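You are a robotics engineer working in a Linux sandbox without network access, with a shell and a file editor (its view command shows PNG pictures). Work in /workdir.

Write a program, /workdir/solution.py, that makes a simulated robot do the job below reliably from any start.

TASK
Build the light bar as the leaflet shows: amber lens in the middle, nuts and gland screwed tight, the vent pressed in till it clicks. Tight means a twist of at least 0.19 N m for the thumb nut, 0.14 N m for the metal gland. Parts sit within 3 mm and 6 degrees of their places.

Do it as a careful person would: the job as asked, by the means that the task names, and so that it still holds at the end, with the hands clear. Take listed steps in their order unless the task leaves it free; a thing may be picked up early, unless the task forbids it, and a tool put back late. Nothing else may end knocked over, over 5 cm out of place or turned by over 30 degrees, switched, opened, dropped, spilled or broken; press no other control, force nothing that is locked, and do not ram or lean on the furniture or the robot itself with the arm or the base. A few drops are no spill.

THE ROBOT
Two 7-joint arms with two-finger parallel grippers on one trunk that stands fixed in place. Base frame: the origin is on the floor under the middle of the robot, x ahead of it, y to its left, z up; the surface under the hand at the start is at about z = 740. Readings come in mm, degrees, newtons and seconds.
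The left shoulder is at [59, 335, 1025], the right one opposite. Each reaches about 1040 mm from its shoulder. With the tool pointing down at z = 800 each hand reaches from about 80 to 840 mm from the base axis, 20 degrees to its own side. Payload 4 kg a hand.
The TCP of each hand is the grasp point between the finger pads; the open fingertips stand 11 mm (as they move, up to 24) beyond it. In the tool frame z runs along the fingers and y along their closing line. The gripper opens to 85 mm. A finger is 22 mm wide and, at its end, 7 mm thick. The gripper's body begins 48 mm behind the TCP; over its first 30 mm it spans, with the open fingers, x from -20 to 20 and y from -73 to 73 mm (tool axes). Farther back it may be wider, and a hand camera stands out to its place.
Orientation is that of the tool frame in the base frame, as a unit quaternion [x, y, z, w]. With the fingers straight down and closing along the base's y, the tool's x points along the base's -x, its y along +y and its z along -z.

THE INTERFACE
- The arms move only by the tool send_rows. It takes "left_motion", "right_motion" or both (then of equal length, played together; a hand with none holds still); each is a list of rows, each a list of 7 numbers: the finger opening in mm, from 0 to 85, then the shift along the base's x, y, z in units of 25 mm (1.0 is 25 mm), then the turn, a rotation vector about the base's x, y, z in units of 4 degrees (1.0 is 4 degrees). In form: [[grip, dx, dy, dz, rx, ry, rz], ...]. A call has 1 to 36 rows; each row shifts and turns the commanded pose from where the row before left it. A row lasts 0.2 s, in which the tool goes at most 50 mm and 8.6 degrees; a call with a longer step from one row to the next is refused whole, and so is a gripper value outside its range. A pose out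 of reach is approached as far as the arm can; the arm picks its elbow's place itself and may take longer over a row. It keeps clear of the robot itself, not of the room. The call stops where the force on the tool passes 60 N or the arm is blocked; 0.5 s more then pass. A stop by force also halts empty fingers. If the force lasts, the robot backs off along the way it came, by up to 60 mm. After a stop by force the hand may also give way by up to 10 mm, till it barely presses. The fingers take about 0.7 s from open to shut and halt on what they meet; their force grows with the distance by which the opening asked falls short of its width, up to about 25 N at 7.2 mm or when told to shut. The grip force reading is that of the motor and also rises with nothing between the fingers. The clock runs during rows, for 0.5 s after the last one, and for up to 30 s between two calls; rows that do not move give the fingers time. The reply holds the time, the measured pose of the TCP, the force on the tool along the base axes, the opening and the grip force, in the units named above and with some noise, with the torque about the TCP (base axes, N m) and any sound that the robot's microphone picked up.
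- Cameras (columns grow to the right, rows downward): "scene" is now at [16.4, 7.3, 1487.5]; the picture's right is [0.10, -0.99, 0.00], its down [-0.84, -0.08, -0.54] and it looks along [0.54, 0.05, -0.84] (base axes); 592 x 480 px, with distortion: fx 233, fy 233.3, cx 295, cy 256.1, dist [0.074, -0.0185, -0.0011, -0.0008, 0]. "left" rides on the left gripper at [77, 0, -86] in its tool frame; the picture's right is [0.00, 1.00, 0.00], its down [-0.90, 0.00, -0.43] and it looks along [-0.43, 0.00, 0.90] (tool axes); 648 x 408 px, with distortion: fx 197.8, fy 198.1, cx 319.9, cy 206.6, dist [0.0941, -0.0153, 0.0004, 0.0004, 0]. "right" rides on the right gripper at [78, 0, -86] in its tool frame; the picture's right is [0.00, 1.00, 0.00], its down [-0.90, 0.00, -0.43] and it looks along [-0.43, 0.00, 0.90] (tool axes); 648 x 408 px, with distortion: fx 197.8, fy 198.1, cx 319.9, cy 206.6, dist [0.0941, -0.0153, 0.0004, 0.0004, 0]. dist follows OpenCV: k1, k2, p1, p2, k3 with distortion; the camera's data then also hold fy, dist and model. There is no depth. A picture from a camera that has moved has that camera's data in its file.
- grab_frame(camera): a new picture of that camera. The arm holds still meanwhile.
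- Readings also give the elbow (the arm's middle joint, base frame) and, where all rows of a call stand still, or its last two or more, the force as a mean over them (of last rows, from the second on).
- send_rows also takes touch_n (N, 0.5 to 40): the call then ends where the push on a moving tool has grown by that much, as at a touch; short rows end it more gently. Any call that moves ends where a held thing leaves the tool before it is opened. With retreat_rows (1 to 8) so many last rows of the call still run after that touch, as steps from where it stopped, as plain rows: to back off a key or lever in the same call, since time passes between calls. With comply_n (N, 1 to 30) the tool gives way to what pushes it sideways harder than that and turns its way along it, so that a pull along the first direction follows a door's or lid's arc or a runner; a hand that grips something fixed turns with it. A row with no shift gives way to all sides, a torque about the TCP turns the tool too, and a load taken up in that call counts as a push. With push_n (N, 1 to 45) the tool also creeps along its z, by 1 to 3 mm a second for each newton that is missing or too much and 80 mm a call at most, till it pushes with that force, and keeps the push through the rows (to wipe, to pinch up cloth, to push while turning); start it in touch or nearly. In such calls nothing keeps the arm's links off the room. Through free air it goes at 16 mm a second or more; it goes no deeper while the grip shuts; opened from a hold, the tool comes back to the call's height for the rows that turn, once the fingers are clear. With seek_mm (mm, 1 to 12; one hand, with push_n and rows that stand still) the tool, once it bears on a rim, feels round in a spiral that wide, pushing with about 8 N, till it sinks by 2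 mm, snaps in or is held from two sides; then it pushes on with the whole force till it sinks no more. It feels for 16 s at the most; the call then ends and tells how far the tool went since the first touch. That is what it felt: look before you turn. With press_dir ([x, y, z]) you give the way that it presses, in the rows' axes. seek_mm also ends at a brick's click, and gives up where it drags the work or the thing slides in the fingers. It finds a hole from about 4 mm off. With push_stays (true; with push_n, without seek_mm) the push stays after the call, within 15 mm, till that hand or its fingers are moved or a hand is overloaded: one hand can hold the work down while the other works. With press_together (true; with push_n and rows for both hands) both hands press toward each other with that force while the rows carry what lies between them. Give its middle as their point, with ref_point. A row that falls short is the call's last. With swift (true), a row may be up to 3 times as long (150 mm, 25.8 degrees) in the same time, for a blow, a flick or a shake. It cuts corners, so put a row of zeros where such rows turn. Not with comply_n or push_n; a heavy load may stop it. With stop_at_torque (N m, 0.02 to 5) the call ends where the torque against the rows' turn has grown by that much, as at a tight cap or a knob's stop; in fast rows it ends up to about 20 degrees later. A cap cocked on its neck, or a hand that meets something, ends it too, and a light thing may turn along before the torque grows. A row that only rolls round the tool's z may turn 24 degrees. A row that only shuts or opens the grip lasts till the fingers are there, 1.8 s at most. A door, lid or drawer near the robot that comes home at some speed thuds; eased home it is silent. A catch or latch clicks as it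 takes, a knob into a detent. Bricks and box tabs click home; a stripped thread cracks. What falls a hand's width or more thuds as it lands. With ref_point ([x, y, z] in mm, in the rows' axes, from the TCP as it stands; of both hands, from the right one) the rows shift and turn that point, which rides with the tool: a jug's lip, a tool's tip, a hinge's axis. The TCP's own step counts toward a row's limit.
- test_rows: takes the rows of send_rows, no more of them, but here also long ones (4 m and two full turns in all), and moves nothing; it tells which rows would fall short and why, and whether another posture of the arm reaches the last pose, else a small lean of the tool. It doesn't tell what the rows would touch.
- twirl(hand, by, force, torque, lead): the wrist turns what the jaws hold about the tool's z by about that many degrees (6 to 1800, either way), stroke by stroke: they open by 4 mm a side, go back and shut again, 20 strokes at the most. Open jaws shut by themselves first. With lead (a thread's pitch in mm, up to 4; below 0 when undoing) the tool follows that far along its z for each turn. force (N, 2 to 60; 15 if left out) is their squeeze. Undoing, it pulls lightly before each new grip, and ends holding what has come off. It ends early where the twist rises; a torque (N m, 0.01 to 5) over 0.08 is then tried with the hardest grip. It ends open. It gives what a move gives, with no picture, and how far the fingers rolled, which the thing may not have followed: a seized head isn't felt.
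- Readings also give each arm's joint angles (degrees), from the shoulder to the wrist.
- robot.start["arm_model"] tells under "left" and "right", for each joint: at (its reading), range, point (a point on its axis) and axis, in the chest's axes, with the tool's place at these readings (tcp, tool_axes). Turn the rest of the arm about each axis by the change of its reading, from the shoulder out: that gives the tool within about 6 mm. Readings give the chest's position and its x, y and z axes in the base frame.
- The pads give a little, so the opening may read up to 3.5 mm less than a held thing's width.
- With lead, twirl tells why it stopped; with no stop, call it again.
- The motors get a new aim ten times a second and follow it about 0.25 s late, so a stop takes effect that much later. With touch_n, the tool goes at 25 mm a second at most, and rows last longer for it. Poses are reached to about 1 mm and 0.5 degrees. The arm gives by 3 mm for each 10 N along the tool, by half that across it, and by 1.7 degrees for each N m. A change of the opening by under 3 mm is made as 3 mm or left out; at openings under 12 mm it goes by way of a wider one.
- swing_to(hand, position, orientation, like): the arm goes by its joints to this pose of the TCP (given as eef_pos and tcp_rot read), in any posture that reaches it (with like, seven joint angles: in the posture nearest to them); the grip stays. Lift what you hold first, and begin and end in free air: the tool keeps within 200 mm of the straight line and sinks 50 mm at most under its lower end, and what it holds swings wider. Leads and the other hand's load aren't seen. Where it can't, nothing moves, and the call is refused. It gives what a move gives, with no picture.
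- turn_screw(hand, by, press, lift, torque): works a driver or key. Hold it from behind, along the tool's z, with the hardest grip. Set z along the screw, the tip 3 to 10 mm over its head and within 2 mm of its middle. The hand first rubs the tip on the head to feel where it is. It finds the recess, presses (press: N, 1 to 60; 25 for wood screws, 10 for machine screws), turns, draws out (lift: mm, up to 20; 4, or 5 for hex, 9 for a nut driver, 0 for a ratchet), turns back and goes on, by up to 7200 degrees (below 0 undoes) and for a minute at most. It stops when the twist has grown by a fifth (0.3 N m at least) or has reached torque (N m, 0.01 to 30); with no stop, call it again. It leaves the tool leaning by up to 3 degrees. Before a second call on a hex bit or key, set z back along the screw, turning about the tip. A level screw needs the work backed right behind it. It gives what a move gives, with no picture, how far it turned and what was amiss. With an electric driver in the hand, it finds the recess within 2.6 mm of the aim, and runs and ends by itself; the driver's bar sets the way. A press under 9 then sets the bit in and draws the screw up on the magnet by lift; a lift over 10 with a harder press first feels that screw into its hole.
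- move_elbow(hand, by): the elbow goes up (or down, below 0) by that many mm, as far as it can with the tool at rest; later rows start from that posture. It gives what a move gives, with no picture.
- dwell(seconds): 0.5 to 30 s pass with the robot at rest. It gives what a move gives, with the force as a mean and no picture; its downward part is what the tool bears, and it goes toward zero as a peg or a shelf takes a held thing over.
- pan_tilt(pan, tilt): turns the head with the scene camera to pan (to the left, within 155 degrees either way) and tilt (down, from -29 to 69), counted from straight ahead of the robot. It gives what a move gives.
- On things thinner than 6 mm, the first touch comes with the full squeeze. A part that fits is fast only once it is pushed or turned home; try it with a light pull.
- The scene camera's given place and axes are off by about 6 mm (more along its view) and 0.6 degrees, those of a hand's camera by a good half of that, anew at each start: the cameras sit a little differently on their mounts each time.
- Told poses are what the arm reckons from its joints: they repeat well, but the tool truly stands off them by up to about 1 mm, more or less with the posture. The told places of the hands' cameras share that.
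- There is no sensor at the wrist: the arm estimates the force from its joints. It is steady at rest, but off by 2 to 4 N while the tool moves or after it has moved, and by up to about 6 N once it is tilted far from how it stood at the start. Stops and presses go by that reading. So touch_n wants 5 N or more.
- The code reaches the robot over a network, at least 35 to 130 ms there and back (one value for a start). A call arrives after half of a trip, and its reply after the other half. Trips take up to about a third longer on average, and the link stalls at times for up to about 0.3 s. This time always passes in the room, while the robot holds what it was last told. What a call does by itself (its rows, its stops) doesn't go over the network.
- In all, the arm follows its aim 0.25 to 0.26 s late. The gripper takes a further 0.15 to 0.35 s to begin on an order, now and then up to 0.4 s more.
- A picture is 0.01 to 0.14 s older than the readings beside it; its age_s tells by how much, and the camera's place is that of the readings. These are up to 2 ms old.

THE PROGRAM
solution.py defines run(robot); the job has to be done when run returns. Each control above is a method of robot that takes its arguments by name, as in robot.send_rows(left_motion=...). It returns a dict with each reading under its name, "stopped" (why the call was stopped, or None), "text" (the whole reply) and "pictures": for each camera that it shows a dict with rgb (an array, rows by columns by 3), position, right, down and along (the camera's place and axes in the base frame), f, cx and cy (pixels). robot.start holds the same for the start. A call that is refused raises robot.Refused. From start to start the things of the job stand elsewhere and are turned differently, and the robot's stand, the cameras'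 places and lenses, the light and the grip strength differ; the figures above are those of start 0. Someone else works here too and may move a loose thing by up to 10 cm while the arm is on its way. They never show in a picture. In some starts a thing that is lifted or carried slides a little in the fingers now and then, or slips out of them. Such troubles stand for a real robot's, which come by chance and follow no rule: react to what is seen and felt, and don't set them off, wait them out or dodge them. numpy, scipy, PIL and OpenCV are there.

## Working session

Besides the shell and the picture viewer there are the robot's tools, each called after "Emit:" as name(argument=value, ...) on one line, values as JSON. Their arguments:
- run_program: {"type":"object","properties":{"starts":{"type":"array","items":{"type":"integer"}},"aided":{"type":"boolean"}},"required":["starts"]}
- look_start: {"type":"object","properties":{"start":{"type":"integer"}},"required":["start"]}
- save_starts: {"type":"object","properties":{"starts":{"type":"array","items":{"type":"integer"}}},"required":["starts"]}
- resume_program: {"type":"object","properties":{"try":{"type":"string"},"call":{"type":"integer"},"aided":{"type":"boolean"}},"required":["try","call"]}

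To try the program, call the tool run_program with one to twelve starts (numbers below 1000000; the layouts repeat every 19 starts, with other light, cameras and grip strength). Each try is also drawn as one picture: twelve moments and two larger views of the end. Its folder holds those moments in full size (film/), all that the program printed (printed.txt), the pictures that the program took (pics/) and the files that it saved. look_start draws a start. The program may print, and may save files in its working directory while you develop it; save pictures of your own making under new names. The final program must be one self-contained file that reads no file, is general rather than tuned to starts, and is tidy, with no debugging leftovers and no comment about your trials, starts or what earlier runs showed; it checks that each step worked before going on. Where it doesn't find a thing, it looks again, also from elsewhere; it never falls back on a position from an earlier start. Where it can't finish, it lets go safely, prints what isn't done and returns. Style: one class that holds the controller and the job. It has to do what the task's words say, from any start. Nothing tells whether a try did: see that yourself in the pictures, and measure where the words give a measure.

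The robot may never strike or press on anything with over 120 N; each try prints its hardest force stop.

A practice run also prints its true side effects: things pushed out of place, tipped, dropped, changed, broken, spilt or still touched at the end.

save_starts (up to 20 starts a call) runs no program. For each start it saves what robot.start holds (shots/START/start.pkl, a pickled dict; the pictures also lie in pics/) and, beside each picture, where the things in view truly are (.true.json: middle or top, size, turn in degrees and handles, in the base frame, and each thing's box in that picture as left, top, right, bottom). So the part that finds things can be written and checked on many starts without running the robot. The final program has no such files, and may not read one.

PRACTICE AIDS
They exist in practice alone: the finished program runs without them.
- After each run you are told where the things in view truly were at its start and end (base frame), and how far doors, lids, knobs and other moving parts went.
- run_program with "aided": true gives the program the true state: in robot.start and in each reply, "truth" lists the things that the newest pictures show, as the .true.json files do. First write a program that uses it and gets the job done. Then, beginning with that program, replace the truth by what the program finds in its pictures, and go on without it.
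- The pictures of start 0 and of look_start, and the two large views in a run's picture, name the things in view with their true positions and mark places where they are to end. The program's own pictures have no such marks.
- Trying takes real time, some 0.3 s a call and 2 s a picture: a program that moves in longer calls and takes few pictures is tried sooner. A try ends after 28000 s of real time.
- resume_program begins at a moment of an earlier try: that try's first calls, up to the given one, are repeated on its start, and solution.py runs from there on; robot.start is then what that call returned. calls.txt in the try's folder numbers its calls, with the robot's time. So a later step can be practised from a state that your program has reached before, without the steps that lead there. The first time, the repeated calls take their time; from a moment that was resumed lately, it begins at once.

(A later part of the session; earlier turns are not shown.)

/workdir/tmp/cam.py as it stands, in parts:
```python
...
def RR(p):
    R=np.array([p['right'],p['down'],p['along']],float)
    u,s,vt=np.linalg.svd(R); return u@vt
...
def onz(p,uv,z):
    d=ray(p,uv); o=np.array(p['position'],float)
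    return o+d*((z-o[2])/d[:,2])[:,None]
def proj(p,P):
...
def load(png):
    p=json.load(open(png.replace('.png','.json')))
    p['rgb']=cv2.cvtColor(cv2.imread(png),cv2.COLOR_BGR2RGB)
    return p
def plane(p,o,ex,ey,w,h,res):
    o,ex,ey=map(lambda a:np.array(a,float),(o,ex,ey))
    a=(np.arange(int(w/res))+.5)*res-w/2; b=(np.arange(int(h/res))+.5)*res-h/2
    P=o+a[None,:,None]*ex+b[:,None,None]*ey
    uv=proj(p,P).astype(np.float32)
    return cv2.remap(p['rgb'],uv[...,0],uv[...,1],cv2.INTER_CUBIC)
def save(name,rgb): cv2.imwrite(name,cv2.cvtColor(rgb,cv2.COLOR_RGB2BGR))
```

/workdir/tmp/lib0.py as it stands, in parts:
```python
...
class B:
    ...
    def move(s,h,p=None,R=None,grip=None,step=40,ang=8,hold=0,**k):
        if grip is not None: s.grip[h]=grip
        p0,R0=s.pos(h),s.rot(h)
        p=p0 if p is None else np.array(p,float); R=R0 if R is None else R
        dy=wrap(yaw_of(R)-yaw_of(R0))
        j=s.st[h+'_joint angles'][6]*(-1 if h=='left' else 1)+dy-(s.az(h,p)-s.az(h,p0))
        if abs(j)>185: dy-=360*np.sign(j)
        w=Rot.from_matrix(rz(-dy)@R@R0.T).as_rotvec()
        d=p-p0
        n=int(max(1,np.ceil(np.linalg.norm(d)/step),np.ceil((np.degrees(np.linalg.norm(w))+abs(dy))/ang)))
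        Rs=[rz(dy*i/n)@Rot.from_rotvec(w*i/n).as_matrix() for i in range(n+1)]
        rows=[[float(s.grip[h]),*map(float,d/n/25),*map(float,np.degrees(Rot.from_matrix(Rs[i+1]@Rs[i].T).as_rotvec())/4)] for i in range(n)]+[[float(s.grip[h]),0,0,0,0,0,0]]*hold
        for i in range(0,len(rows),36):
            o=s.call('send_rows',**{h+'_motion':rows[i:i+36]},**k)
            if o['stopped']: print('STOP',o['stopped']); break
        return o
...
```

View /workdir/tmp/a.png

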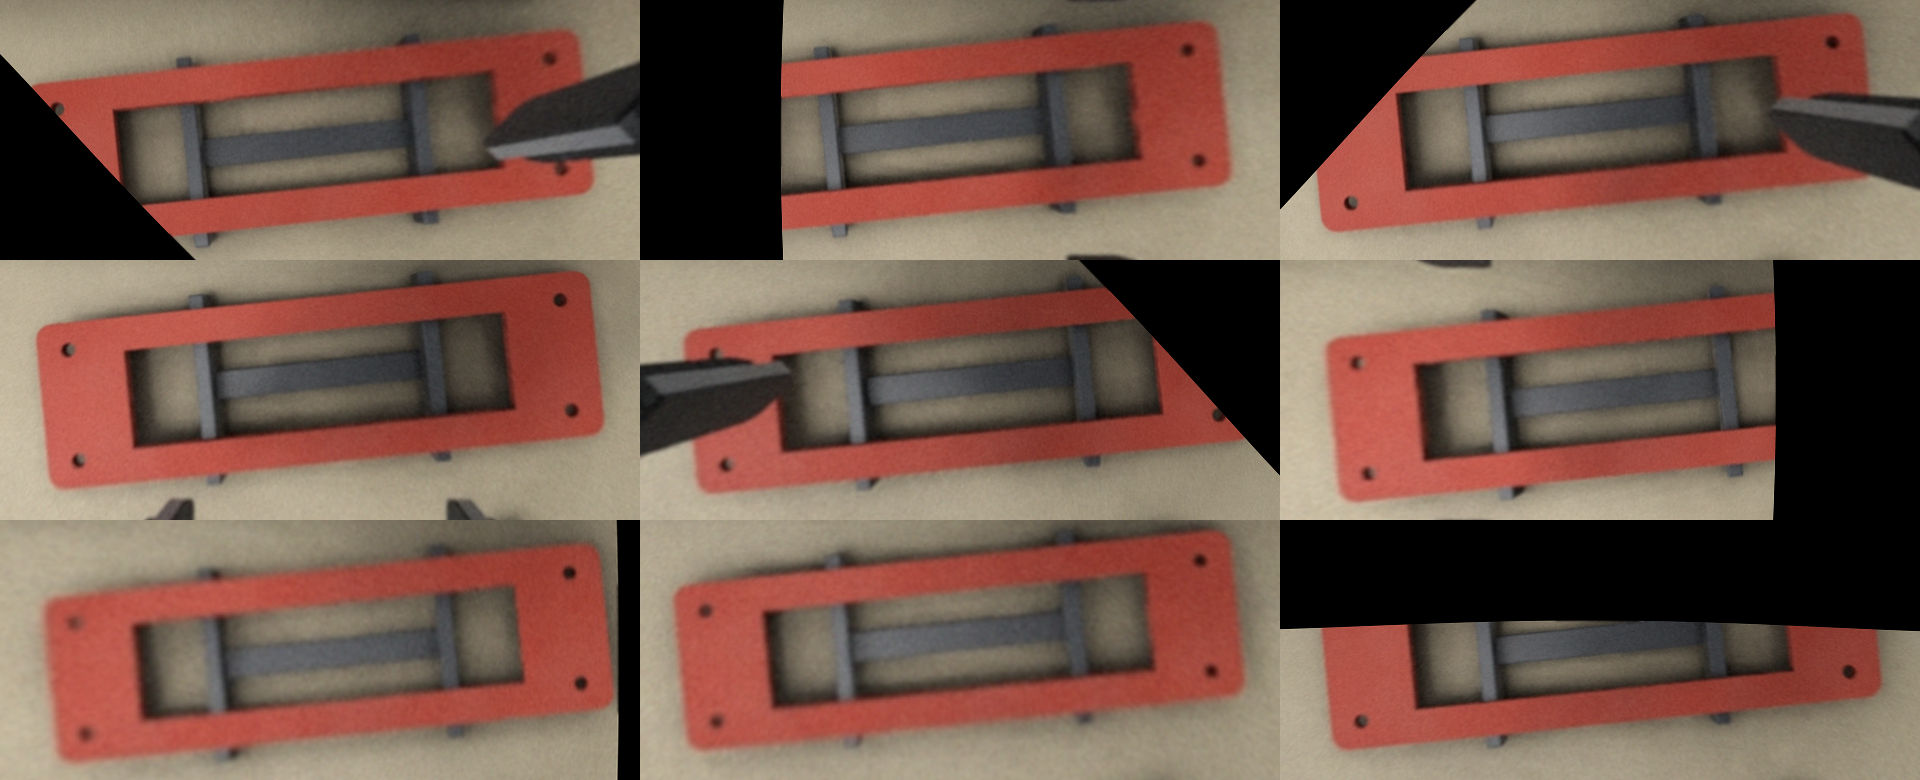

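```bash
cd /workdir/tmp; cat > fit.py <<'E'
from cam import *
from scipy.spatial.transform import Rotation as Rot
from scipy.optimize import least_squares
from scipy import ndimage as ndi
def rz(a): return Rot.from_euler('z',a,degrees=True).as_matrix()
def corrected(p,c):
    R=RR(p); q=dict(p)
    q['position']=np.array(p['position'])+R.T@c[:3]
    R2=Rot.from_rotvec(np.radians(c[3:6])).as_matrix().T@R
    q['right'],q['down'],q['along']=R2
    return q
def seg(a,b,step=4):
    a,b=np.array(a,float),np.array(b,float); n=max(2,int(np.linalg.norm(b-a)/step))
    t=(b-a)/np.linalg.norm(b-a)
    return a+np.linspace(0,1,n)[:,None]*(b-a), np.tile([t[1],-t[0],0],(n,1))
def circ(c,r,n=24):
    a=np.arange(n)*2*np.pi/n; d=np.c_[np.cos(a),np.sin(a),0*a]
    return np.array(c)+r*d,d
def rect(l,w,z,cut,step=4):
    S=[seg((-l/2+cut,-w/2,z),(l/2-cut,-w/2,z),step),seg((l/2,-w/2+cut,z),(l/2,w/2-cut,z),step),seg((l/2-cut,w/2,z),(-l/2+cut,w/2,z),step),seg((-l/2,w/2-cut,z),(-l/2,-w/2+cut,z),step)]
    return np.vstack([s[0] for s in S]),np.vstack([s[1] for s in S])
def normals(p,P,N):
    T=np.cross([0,0,1],N); u=proj(p,P); t=proj(p,P+.1*T)-u; n=np.c_[t[:,1],-t[:,0]]
    n/=np.linalg.norm(n,axis=1,keepdims=True)+1e-12
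    n*=np.sign(((proj(p,P+.1*N)-u)*n).sum(1))[:,None]
    return u,n
def edges(img,u,n,reach,sign):
    s=np.arange(-reach-1,reach+1.01,.25)
    X=(u[:,None]+n[:,None]*s[None,:,None])
    prof=ndi.map_coordinates(img,[X[...,1],X[...,0]],order=3,mode='nearest',prefilter=False)
    g=ndi.gaussian_filter1d(prof,2.5,axis=1,order=1,mode='nearest')*4
    g=np.abs(g) if sign==0 else g*sign
    k=np.argmax(g[:,4:-4],1)+4; i=np.arange(len(k))
    a,b,c=g[i,k-1],g[i,k],g[i,k+1]
    d=s[k]+.25*np.clip(.5*(a-c)/np.minimum(a-2*b+c,-1e-9),-1,1)
    ok=(k>4)&(k<len(s)-5)&(u[:,0]>6)&(u[:,0]<img.shape[1]-7)&(u[:,1]>6)&(u[:,1]<img.shape[0]-7)
    return u+n*d[:,None],b*ok
E
cat > cal1.py <<'E'
from fit import *
import sys
L=pickle.load(open('../runs/005_start0/log.pkl','rb'))
def model(d):
    a=rect(d[0],d[1],0,8); b=rect(d[2],d[3],0,3)
    return np.vstack([a[0],b[0]]),np.vstack([a[1],-b[1]])
def model(d,base=[282,84,190,48]):
    a=rect(base[0],base[1],0,8); b=rect(base[2],base[3],0,3)
    Pa=a[0]+a[1]*np.array([d[0]-base[0],d[1]-base[1],0])/2; Pb=b[0]+b[1]*np.array([d[2]-base[2],d[3]-base[3],0])/2
    return np.vstack([Pa,Pb]),np.vstack([a[1],-b[1]])
for hand in ('right','left'):
    V=[e['pic'] for e in L if e['tag']=='gasket' and e['cam']==hand]
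    ims=[]
    for p in V:
        f=p['rgb'].astype(np.float32); ims.append(cv2.GaussianBlur(f[...,0]-f[...,1],(0,0),.6))
    x=np.r_[np.zeros(6),411,-29,756,-84,282,84,190,48,0]
    def world(x):
        P,N=model(x[10:14]); R=rz(x[9]); return P@R.T+x[6:9],N@R.T
    for it,reach in enumerate((10,6,3,2,2)):
        P,N=world(x); obs=[]
        for p,im in zip(V,ims):
            q=corrected(p,x); u,n=normals(q,P,N); e,w=edges(im,u,n,reach,-1)
            away=((q['position']-P)*N).sum(1)<5
            dark=cv2.erode(p['rgb'].max(2),np.ones((7,7)))
            ok=(w>8)&away
            obs.append((ok,e[ok],n[ok]))
        def res(x,cs=None):
            P,N=world(x); r=[]
            for i,(p,(ok,e,n)) in enumerate(zip(V,obs)):
                r.append(((proj(corrected(p,x),P[ok])-e)*n).sum(1)+x[14])
            return np.concatenate(r+[(x[10:14]-[282,84,190,48])*(100 if it<2 else .01)])
        s=least_squares(res,x,loss='cauchy',f_scale=.5 if it>1 else 2); x=s.x
        print(hand,np.round(x,2),np.median(np.abs(s.fun)))
    P,N=world(x)
    for p,(ok,e,n),en in zip(V,obs,[e for e in L if e['tag']=='gasket' and e['cam']==hand]):
        q0=corrected(p,x)
        def r2(c):
            q=dict(q0); q['position']=q0['position']+c[:3]
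            return np.r_[((proj(q,P[ok])-e)*n).sum(1)+x[14],c*.1]
        s=least_squares(r2,np.zeros(3),loss='cauchy',f_scale=.5)
        print(ok.sum(),np.round(s.x,2),round(np.median(np.abs(s.fun)),2),en['st'][hand+'_joint angles'])
    np.save(f'cal_{hand}.npy',x)
E
python3 cal1.py
```

```text
right [-8.8000e-01  5.7400e+00  1.6300e+00  1.9000e-01  8.0000e-02 -4.0000e-02
  4.1014e+02 -2.8200e+01  7.5541e+02 -8.4100e+01  2.8200e+02  8.4370e+01
  1.9000e+02  4.8970e+01 -3.1000e-01] 0.15480270138023827
right [-9.3000e-01  5.8100e+00  1.6900e+00  2.0000e-01  9.0000e-02 -4.0000e-02
  4.1013e+02 -2.8220e+01  7.5535e+02 -8.4100e+01  2.8200e+02  8.4340e+01
  1.9000e+02  4.9050e+01 -2.7000e-01] 0.14930373488738669
right [-9.3000e-01  5.5400e+00  1.9200e+00  1.7000e-01  9.0000e-02 -4.0000e-02
  4.1014e+02 -2.8200e+01  7.5497e+02 -8.4110e+01  2.8187e+02  8.4220e+01
  1.9310e+02  4.9320e+01 -1.4000e-01] 0.1345103483995091
right [-9.4000e-01  5.5400e+00  1.9100e+00  1.7000e-01  9.0000e-02 -4.0000e-02
  4.1014e+02 -2.8200e+01  7.5498e+02 -8.4110e+01  2.8186e+02  8.4220e+01
  1.9312e+02  4.9320e+01 -1.4000e-01] 0.13411110494869846
right [-9.4000e-01  5.5400e+00  1.9100e+00  1.7000e-01  9.0000e-02 -4.0000e-02
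  4.1014e+02 -2.8200e+01  7.5498e+02 -8.4110e+01  2.8186e+02  8.4220e+01
  1.9312e+02  4.9320e+01 -1.4000e-01] 0.13410082018388442
168 [-0.03  0.05  0.2 ] 0.1 [22.2, 40.0, -21.5, 99.8, 20.3, 44.1, 81.4]
123 [-0.11 -0.04  0.12] 0.09 [30.0, 35.8, -9.8, 105.7, 9.1, 39.3, 44.8]
178 [-0.01  0.29 -0.14] 0.1 [42.9, 33.8, 4.0, 109.0, -3.3, 37.1, 8.1]
212 [-0.05  0.2  -0.03] 0.11 [55.0, 35.2, 16.2, 107.5, -14.6, 39.2, -30.2]
169 [0.03 0.25 0.11] 0.14 [63.8, 39.2, 28.4, 102.5, -25.2, 44.6, -67.9]
123 [-0.06 -0.08  0.09] 0.1 [68.8, 44.5, 40.6, 97.8, -36.0, 51.2, -103.0]
161 [ 0.13 -0.27  0.11] 0.09 [71.4, 33.4, 46.8, 92.0, -26.1, 66.1, -108.4]
146 [-0.05 -0.18 -0.21] 0.09 [58.6, 26.0, 24.2, 96.4, -12.0, 60.2, -30.7]
160 [ 0.4  -0.28  0.01] 0.11 [40.6, 25.5, 2.5, 95.2, -1.2, 59.4, 52.4]
87 [ 0.07 -0.45 -0.19] 0.1 [49.1, 33.9, 10.0, 95.4, 10.6, 64.6, 44.3]
85 [0.04 0.1  0.12] 0.08 [53.0, 35.0, 22.6, 95.6, -25.0, 71.2, -20.1]
87 [-0.13  0.04  0.03] 0.11 [64.1, 34.7, 39.1, 102.2, -52.0, 51.2, -87.6]
123 [-0.03 -0.1  -0.17] 0.1 [74.8, 49.5, 52.5, 98.5, -28.6, 58.6, -104.2]
100 [-0.16  0.15 -0.24] 0.09 [59.1, 37.2, 23.3, 107.1, -8.4, 26.9, -34.2]
123 [ 0.04 -0.09 -0.02] 0.1 [20.3, 39.6, -25.4, 104.7, 8.6, 29.4, 43.4]
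left [ 3.0700e+00  1.2800e+00 -2.2200e+00 -1.0000e-01  3.1000e-01  3.0000e-02
  4.1073e+02 -2.9970e+01  7.5665e+02 -8.3990e+01  2.8200e+02  8.4780e+01
  1.9000e+02  4.8010e+01 -7.1000e-01] 0.18339069098801364
left [ 3.1100e+00  1.2900e+00 -2.2200e+00 -1.0000e-01  2.9000e-01  2.0000e-02
  4.1073e+02 -2.9950e+01  7.5669e+02 -8.4000e+01  2.8200e+02  8.4750e+01
  1.9000e+02  4.8010e+01 -6.9000e-01] 0.18056488554330163
left [ 3.0600e+00  5.6000e-01 -1.7500e+00 -2.1000e-01  3.2000e-01  3.0000e-02
  4.1073e+02 -2.9980e+01  7.5559e+02 -8.4000e+01  2.8176e+02  8.4090e+01
  1.9327e+02  4.9530e+01 -9.0000e-02] 0.0936473518710398
left [ 3.0600e+00  5.6000e-01 -1.7600e+00 -2.1000e-01  3.2000e-01  3.0000e-02
  4.1073e+02 -2.9980e+01  7.5560e+02 -8.4000e+01  2.8174e+02  8.4080e+01
  1.9327e+02  4.9530e+01 -8.0000e-02] 0.0935859545054786
left [ 3.0600e+00  5.6000e-01 -1.7600e+00 -2.1000e-01  3.2000e-01  3.0000e-02
  4.1073e+02 -2.9980e+01  7.5560e+02 -8.4000e+01  2.8174e+02  8.4080e+01
  1.9327e+02  4.9530e+01 -8.0000e-02] 0.09357475469138969
125 [-0.09  0.13  0.18] 0.06 [55.6, 44.0, 12.1, 87.2, -10.6, 50.0, -130.0]
180 [-0.07  0.1  -0.09] 0.06 [49.6, 41.3, 0.1, 92.6, -0.3, 46.2, -94.2]
212 [ 0.07 -0.08 -0.09] 0.08 [41.1, 39.4, -11.6, 98.1, 10.7, 43.6, -57.8]
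172 [-0.03 -0.27  0.07] 0.1 [29.8, 40.4, -24.6, 100.1, 22.9, 44.4, -20.8]
125 [-0.    0.11  0.03] 0.07 [19.8, 44.8, -36.2, 97.4, 33.1, 49.1, 19.3]
181 [ 0.   -0.05  0.09] 0.06 [14.4, 51.4, -47.4, 91.6, 43.2, 57.1, 59.2]
165 [0.08 0.14 0.11] 0.06 [19.3, 36.7, -42.0, 86.4, 26.2, 66.8, 24.1]
146 [0.08 0.03 0.02] 0.07 [34.7, 31.9, -19.4, 86.6, 11.2, 63.4, -56.2]
166 [0.1  0.03 0.2 ] 0.06 [48.5, 32.9, 3.0, 82.3, -1.9, 64.7, -135.4]
89 [ 0.04 -0.06  0.02] 0.06 [39.0, 35.1, -6.9, 93.2, -16.3, 39.2, -122.6]
87 [-0.05  0.08 -0.11] 0.06 [26.3, 41.9, -29.8, 86.0, 4.2, 68.7, -53.5]
89 [-0.13  0.28  0.19] 0.07 [23.7, 46.3, -43.0, 84.9, 39.5, 81.9, 14.3]
128 [ 0.02 -0.1  -0.29] 0.08 [13.3, 51.2, -50.0, 97.1, 43.1, 40.0, 10.9]
105 [-0.11 -0.   -0.12] 0.07 [42.3, 40.3, -9.4, 97.9, 30.6, 36.0, -72.9]
128 [ 0.05 -0.06 -0.06] 0.07 [54.4, 44.0, 11.1, 88.6, 3.1, 58.5, -137.7]
```

```bash
cd /workdir/tmp; cat > meas1.py <<'E'
from fit import *
np.set_printoptions(suppress=True,linewidth=160)
L=pickle.load(open('../runs/005_start0/log.pkl','rb'))
C={h:np.load(f'cal_{h}.npy') for h in('left','right')}
def V(i): return corrected(L[i]['pic'],C[L[i]['cam']])
def grid(im,w,h,res,step=10):
    im=im.copy()
    for a in np.arange(-int(w/2/step)*step,w/2,step):
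        x=int(round((a+w/2)/res-.5)); im[:5 if a%50 else 12,x]=(0,0,255); im[-5:,x]=(0,0,255)
    for a in np.arange(-int(h/2/step)*step,h/2,step):
        y=int(round((a+h/2)/res-.5)); im[y,:5 if a%50 else 12]=(0,0,255); im[y,-5:]=(0,0,255)
    return im
def top(i,c,z,w,h,res,yaw=-90):
    R=rz(yaw); return grid(plane(V(i),[c[0],c[1],z],R[:,0],-R[:,1],w,h,res),w,h,res)
def side(i,c,w,h,res):
    p=V(i); d=np.array(c)-p['position']; d/=np.linalg.norm(d); ex=np.cross(d,[0,0,1]); ex/=np.linalg.norm(ex); ey=np.cross(d,ex)
    return grid(plane(p,c,ex,ey,w,h,res),w,h,res)
if __name__=='__main__':
  for hand in ('right','left'):
    I=[i for i,e in enumerate(L) if e['tag']=='base' and e['cam']==hand]
    x=np.array([542,15,760,-92,346,86.])
    def world(x):
        P,N=rect(346,86,0,4); P=P+N*np.array([x[4]-346,x[5]-86,0])/2; R=rz(x[3]); return P@R.T+x[:3],N@R.T
    for reach in (6,3,2):
        P,N=world(x); obs=[]
        for i in I:
            q=V(i); f=q['rgb'].astype(np.float32); im=cv2.GaussianBlur(f[...,2]-.7*f[...,0],(0,0),.6)
            u,n=normals(q,P,N); e,w=edges(im,u,n,reach,-1); ok=(w>3)&(((q['position']-P)*N).sum(1)<0); obs.append((q,ok,e[ok],n[ok]))
        s=least_squares(lambda x:np.concatenate([((proj(q,world(x)[0][ok])-e)*n).sum(1) for q,ok,e,n in obs]+[(x[4:]-[346,86])*[3,.01]]),x,loss='cauchy',f_scale=.5); x=s.x
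    print(hand,x.round(2),np.median(abs(s.fun)))
    np.save(f'base_{hand}.npy',x)
  br,bl=np.load('base_right.npy'),np.load('base_left.npy')
  save('a.png',np.vstack([top(i,b[:2],b[2],380,100,.2,b[3]) for i,b in ((21,br),(62,bl))]))
E
python3 meas1.py
```

```text
right [540.74  14.8  763.15 -91.62 344.7   85.18] 0.24864038583215675
left [541.4   12.91 763.28 -91.61 346.26  85.41] 0.19168643374847097
```

View /workdir/tmp/a.png

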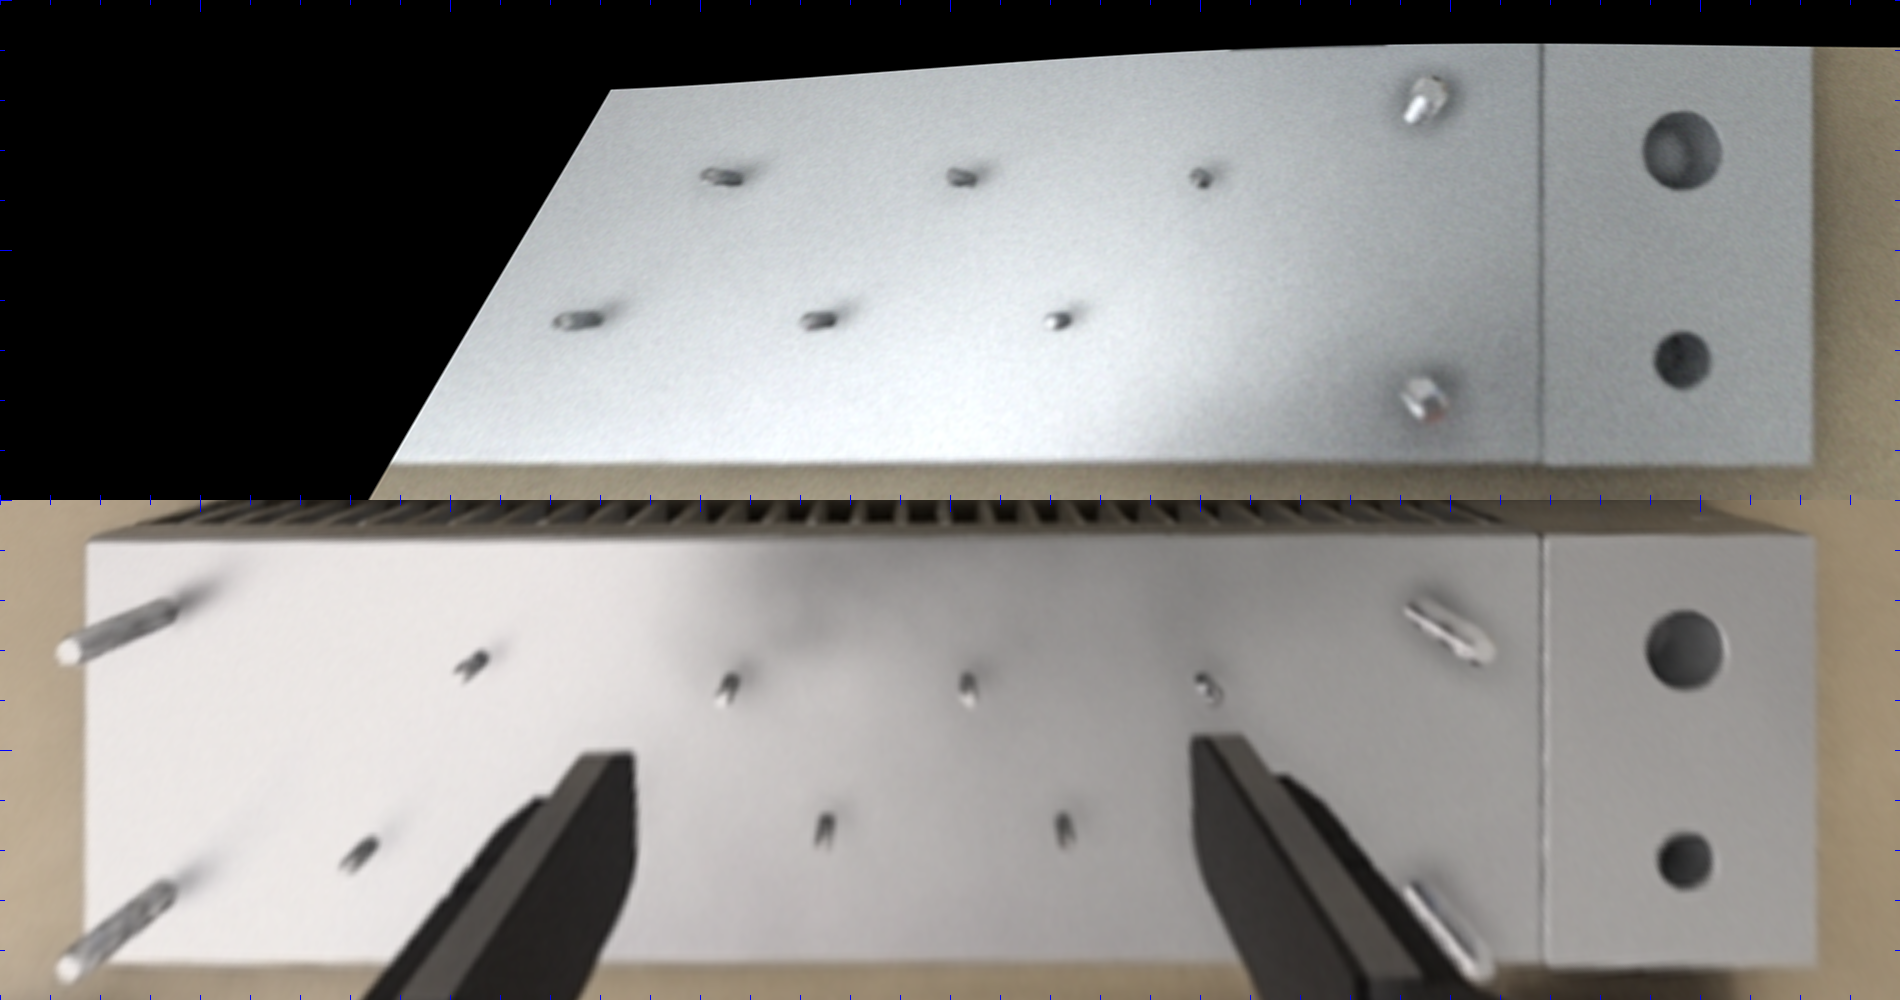

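```bash
cd /workdir/tmp; python3 -c "
import json
for i in range(19):
    t=json.load(open(f'../shots/{i}/pics/000_scene.true.json'))['things']
    d={}
    for th in t: d.setdefault(th['name'].split()[-1],set()).add(tuple(int(v) for v in th['size']+th['foot_top_z']+[th['tilt']]))
    if i==0: d0=d; print(d)
    print(i,{k:v for k,v in d.items() if v!=d0.get(k)})
"
cat > meas2.py <<'E'
from meas1 import *
r1=np.hstack([top(i,(710,230),762,70,70,.22,23) for i in range(68,74)])
r2=np.hstack([side(i,(573,433,745),70,70,.22) for i in range(74,80)])
r3=np.hstack([side(i,(637,340,752),70,70,.22) for i in range(74,80)])
r4=np.hstack([side(i,(558,343,749),70,70,.22) for i in range(74,80)])
save('a.png',np.vstack([r1,r2,r3,r4]))
r1=np.hstack([side(i,(419,-211,749),70,70,.22) for i in range(31,37)])
r2=np.hstack([side(i,(481,-208,749),70,70,.22) for i in range(31,37)])
r3=np.hstack([side(i,(341,-248,749),70,70,.22) for i in range(31,37)])
save('b.png',np.vstack([r1,r2,r3]))
save('c.png',np.vstack([np.hstack([top(i,(657,-8),746,320,120,.4) for i in r]) for r in ([28,29],[30,66])]+[np.hstack([top(i,(430,-230),745,320,300,.4) for i in (31,37)])]))
E
python3 meas2.py
```

```text
{'base': {(346, 86, 38, 740, 778, 0)}, 'driver': {(36, 47, 22, 740, 762, 0)}, 'module': {(38, 38, 9, 740, 749, 0)}, 'cup': {(38, 38, 25, 740, 765, 0)}, 'lens': {(38, 38, 18, 740, 757, 0)}, 'gasket': {(282, 84, 4, 752, 756, 0)}, 'hood': {(282, 84, 42, 740, 782, 0)}, 'nut': {(25, 25, 19, 740, 759, 0)}}
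0 {}
1 {}
2 {}
3 {}
4 {}
5 {}
6 {}
7 {}
8 {}
9 {}
10 {}
11 {}
12 {}
13 {}
14 {}
15 {}
16 {}
17 {}
18 {}
```

View /workdir/tmp/a.png

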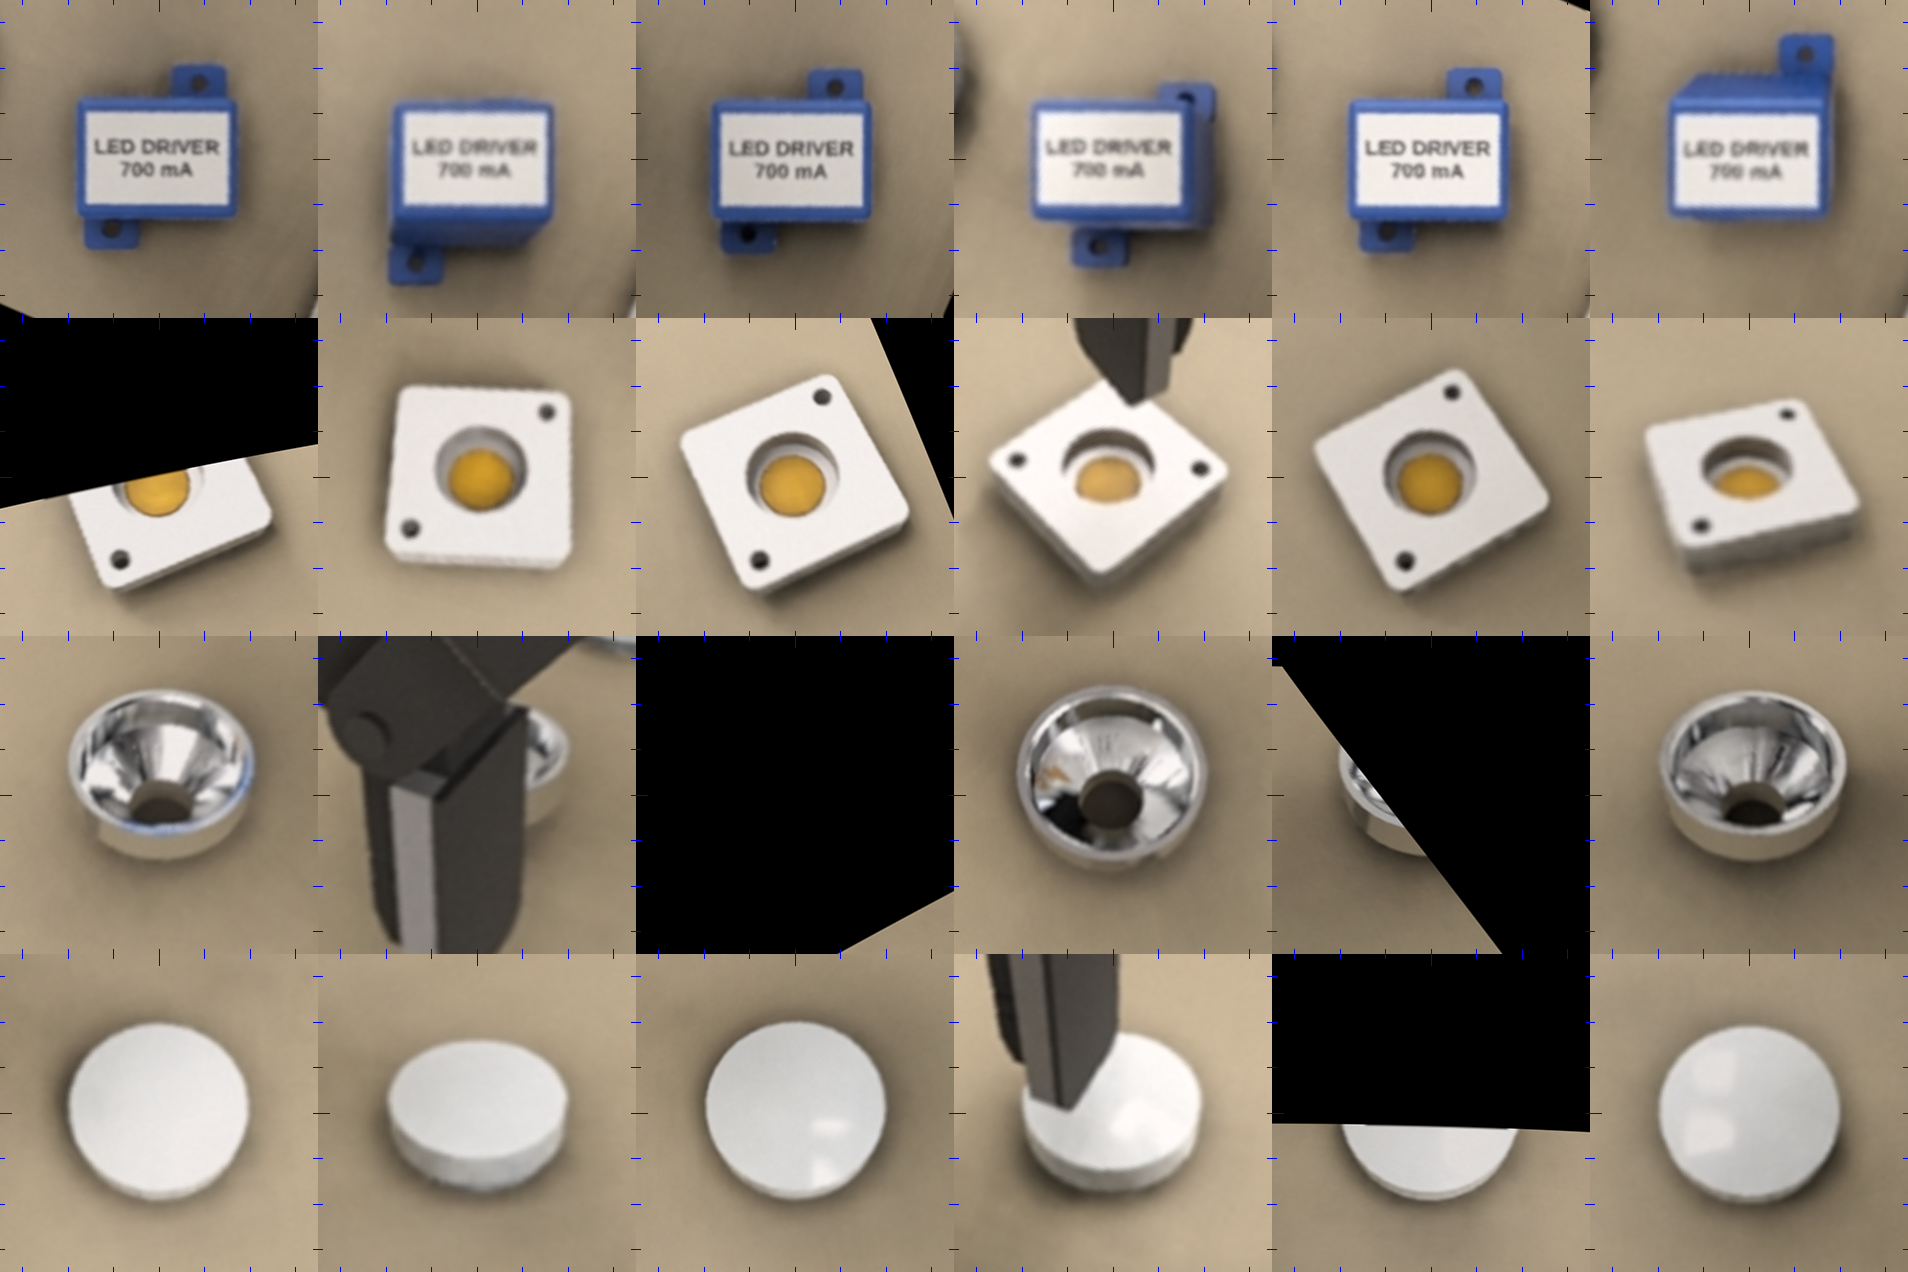

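View /workdir/tmp/c.png

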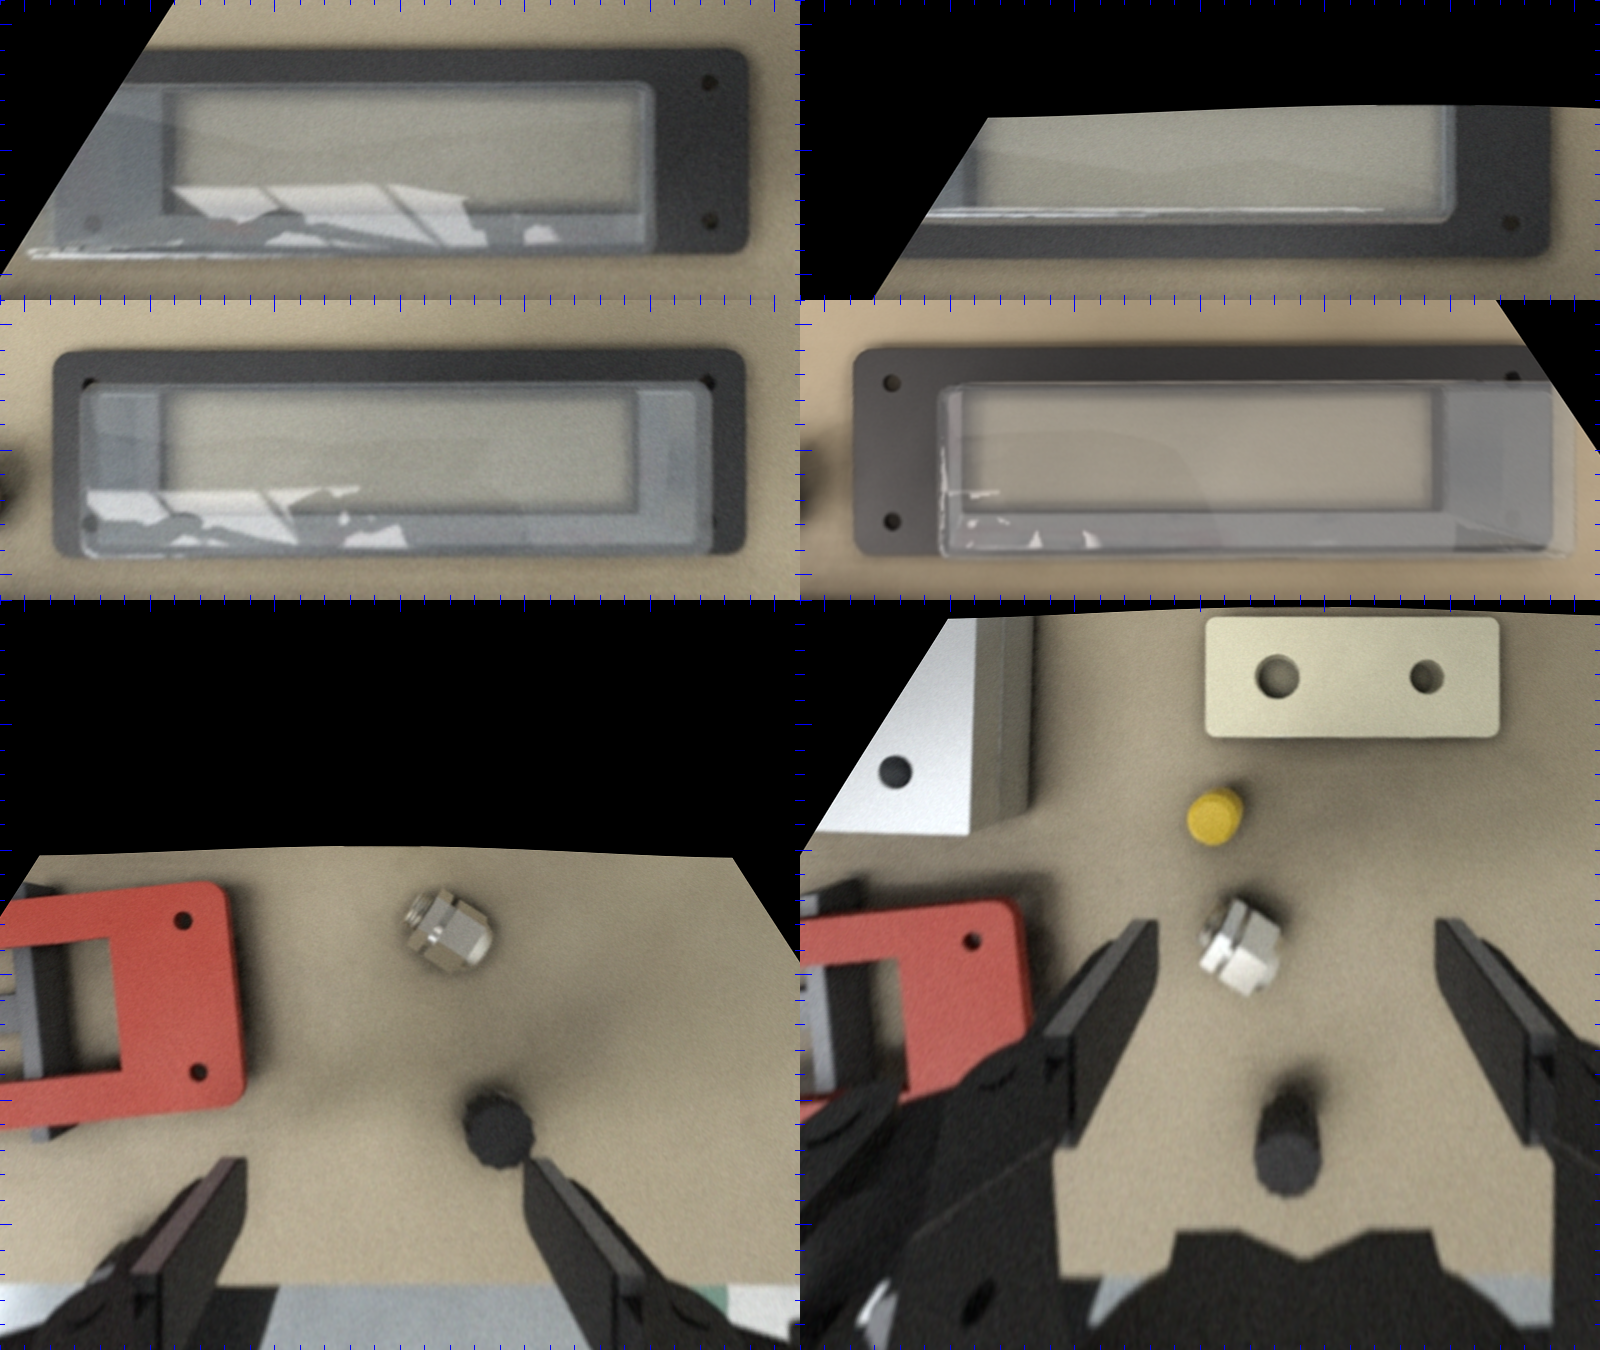

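```bash
cd /workdir/tmp; cat > meas3.py <<'E'
from meas1 import *
r1=np.hstack([side(i,(428,-249,751),60,60,.19) for i in (31,32,34,36,37,38)])
r2=np.hstack([side(i,(478,-238,749),60,60,.19) for i in (32,33,34,36,37,38)])
r3=np.hstack([side(i,(375,-266,749),60,60,.19) for i in (31,32,33,34,36,37)])
br,bl=np.load('base_right.npy'),np.load('base_left.npy')
R=rz(br[3])
r4=np.hstack([side(i,br[:3]+R@[95,28,8],60,60,.19) for i in (17,19,20,22,24,27)])
save('b.png',np.vstack([r1,r2,r3,r4]))
E
python3 meas3.py
```

```text
(no output)
```

View /workdir/tmp/b.png

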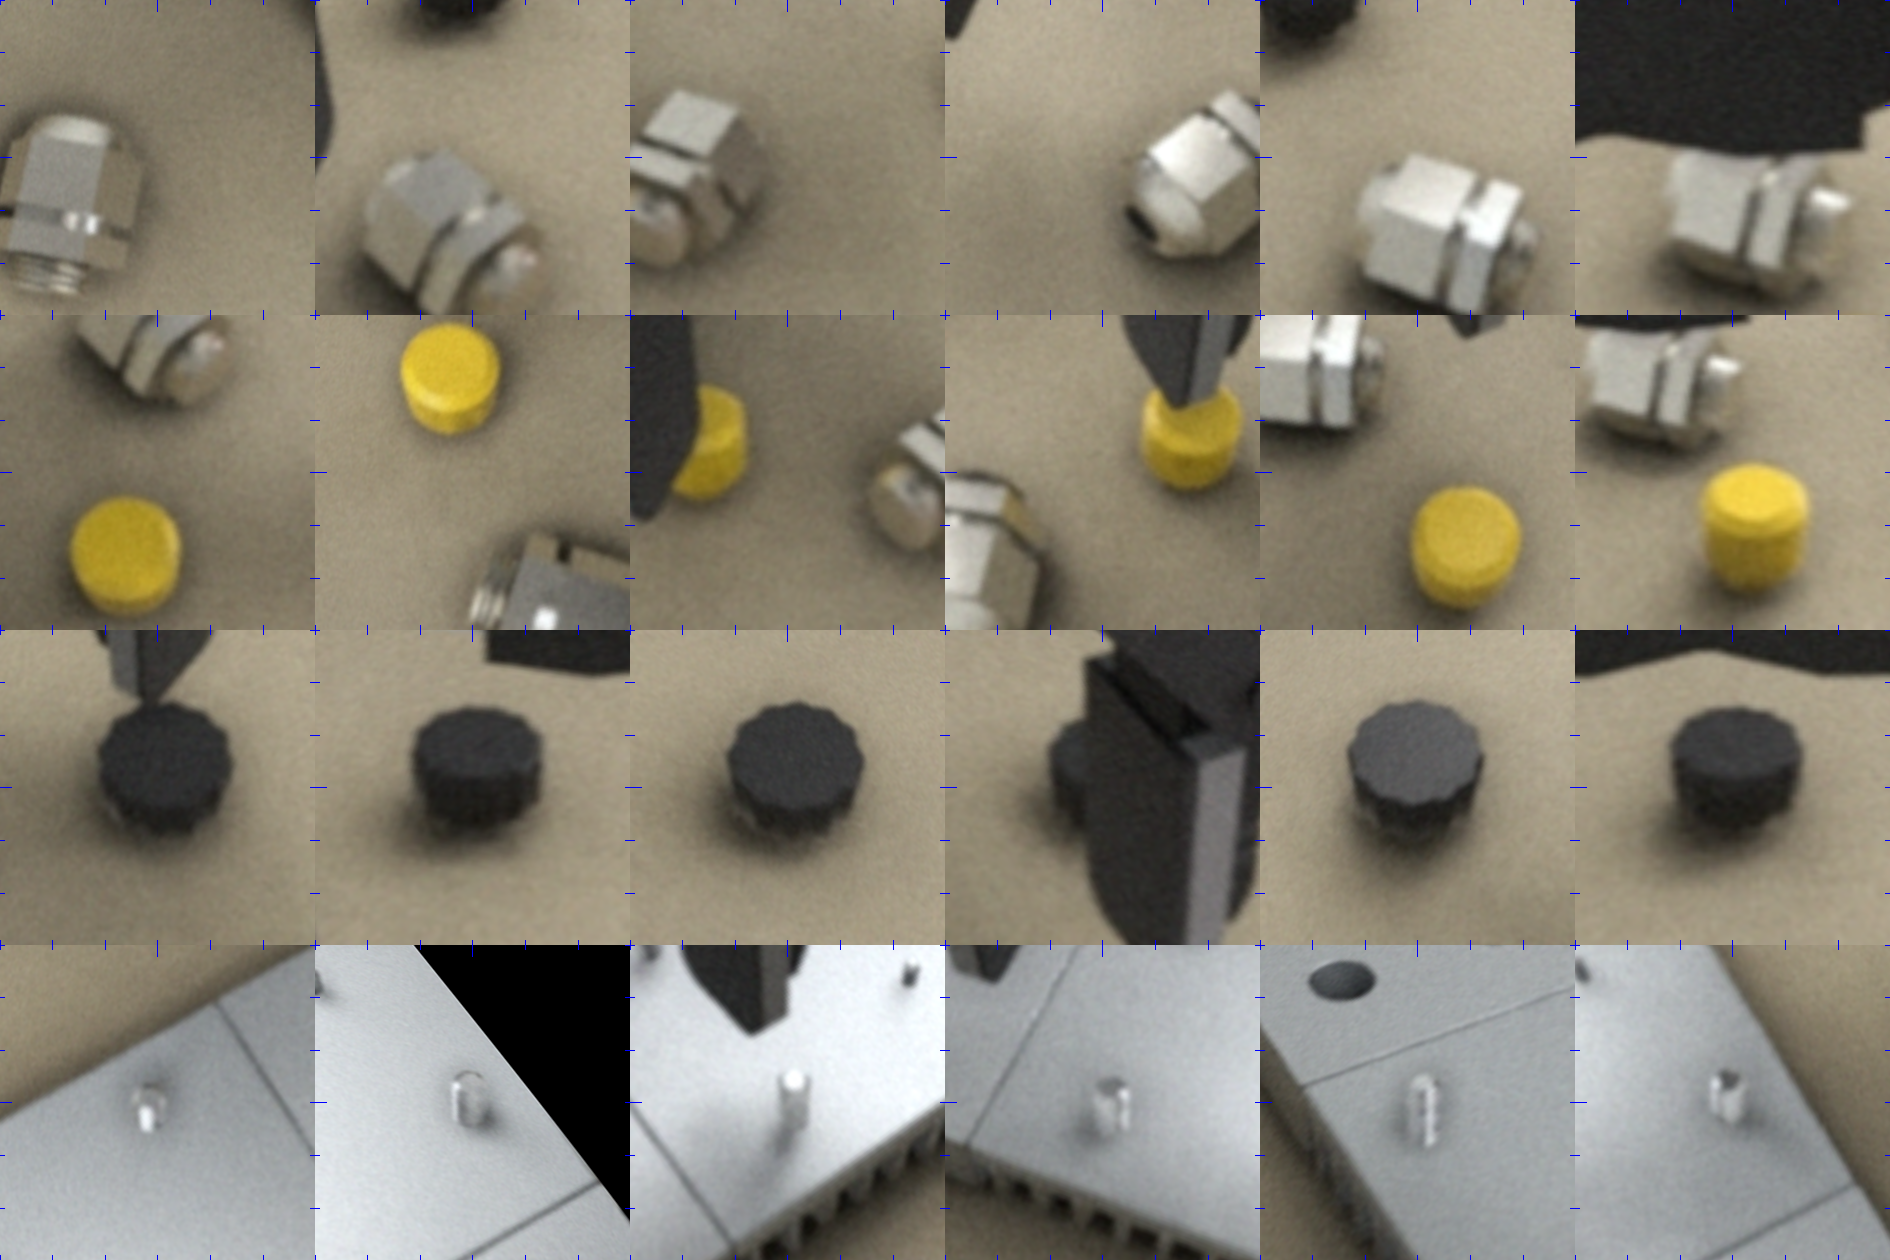

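```bash
cd /workdir/tmp; cat > meas4.py <<'E'
from meas1 import *
out=[]
for hand in ('right','left'):
    I=[i for i,e in enumerate(L) if e['tag'] in('base','hood','block','gasket') and e['cam']==hand]
    x=np.r_[np.load(f'base_{hand}.npy')[:4],346,86,146.5,20.5,8,146.5,-21.5,5.8]
    def world(x):
        P,N=rect(346,86,0,4); P=P+N*np.array([x[4]-346,x[5]-86,0])/2
        a=circ((x[6],x[7],0),x[8]); b=circ((x[9],x[10],0),x[11])
        k=np.r_[np.zeros(len(P)),np.ones(48)]
        P=np.vstack([P,a[0],b[0]]); N=np.vstack([N,-a[1],-b[1]])
        R=rz(x[3]); return P@R.T+x[:3],N@R.T,k
    for reach in (4,2,2):
        P,N,k=world(x); obs=[]
        for i in I:
            q=V(i); f=q['rgb'].astype(np.float32); im=cv2.GaussianBlur(f[...,2],(0,0),.6)
            u,n=normals(q,P,N); e,w=edges(im,u,n,reach,-1)
            ok=(w>5)&((((q['position']-P)*N).sum(1)<-5)|(k==1))&(np.linalg.norm(q['position']-P,axis=1)<230); obs.append((q,ok,e[ok],n[ok]))
        s=least_squares(lambda x:np.concatenate([((proj(q,world(x)[0][ok])-e)*n).sum(1) for q,ok,e,n in obs]+[(x[4:6]-[346,86])*[.1,.01]]),x,loss='cauchy',f_scale=.3); x=s.x
    print(hand,x.round(2),np.median(abs(s.fun)),len(s.fun))
    np.save(f'base_{hand}.npy',x)
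    I=[i for i,e in enumerate(L) if e['tag'] in('base',) and e['cam']==hand]
    S=[]
    for i in I:
        R=rz(x[3]); im=plane(V(i),x[:3],R[:,0],-R[:,1],380,100,.2).astype(np.float32).mean(2)
        bg=cv2.medianBlur(im.astype(np.uint8),91).astype(np.float32)
        d=(im+1)/(bg+1); d[(bg<100)|(im<3)]=np.nan; S.append(d)
    m=np.nan_to_num(np.nanmedian(S,0),nan=1)
    out.append(grid(cv2.cvtColor(np.clip((m-.5)*350,0,255).astype(np.uint8),cv2.COLOR_GRAY2RGB),380,100,.2))
    for (a,b) in [(-116,-19),(-94,19),(-72,-14),(-44,14),(-24,-14),(4,14),(23,-14),(51,14)]:
        cx,cy=int((a+190)/.2),int((50-b)/.2); w=np.clip(.85-m[cy-20:cy+20,cx-20:cx+20],0,1)
        if w.sum()>0:
            c=ndi.center_of_mass(w); print((round((cx-20+c[1]+.5)*.2-190,2),round(50-(cy-20+c[0]+.5)*.2,2)),end=' ')
    print()
save('a.png',np.vstack(out))
E
python3 meas4.py 2>&1 | grep -v -i warn | sed 's/np.float64//g'
```

```text
  m=np.nan_to_num(np.nanmedian(S,0),nan=1)
right [540.68  14.66 763.04 -91.6  344.67  85.02 146.28  19.87   7.81 146.39 -22.1    5.54] 0.2925270293986474 2242
((-116.7), (-18.62)) ((-93.99), (18.72)) ((-72.44), (-14.04)) ((-44.12), (14.21)) ((-24.76), (-13.91)) ((3.17), (14.17)) ((22.44), (-14.0)) ((50.39), (14.11)) 
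left [541.34  13.12 763.34 -91.66 345.59  85.13 146.77  20.33   7.88 146.81 -21.67   5.57] 0.24732240639056297 1612
((-115.24), (-18.68)) ((-93.23), (18.36)) ((-70.93), (-14.03)) ((-42.95), (14.11)) ((-23.69), (-13.52)) ((4.22), (14.19)) ((23.62), (-13.95)) ((51.54), (14.51)) 
```

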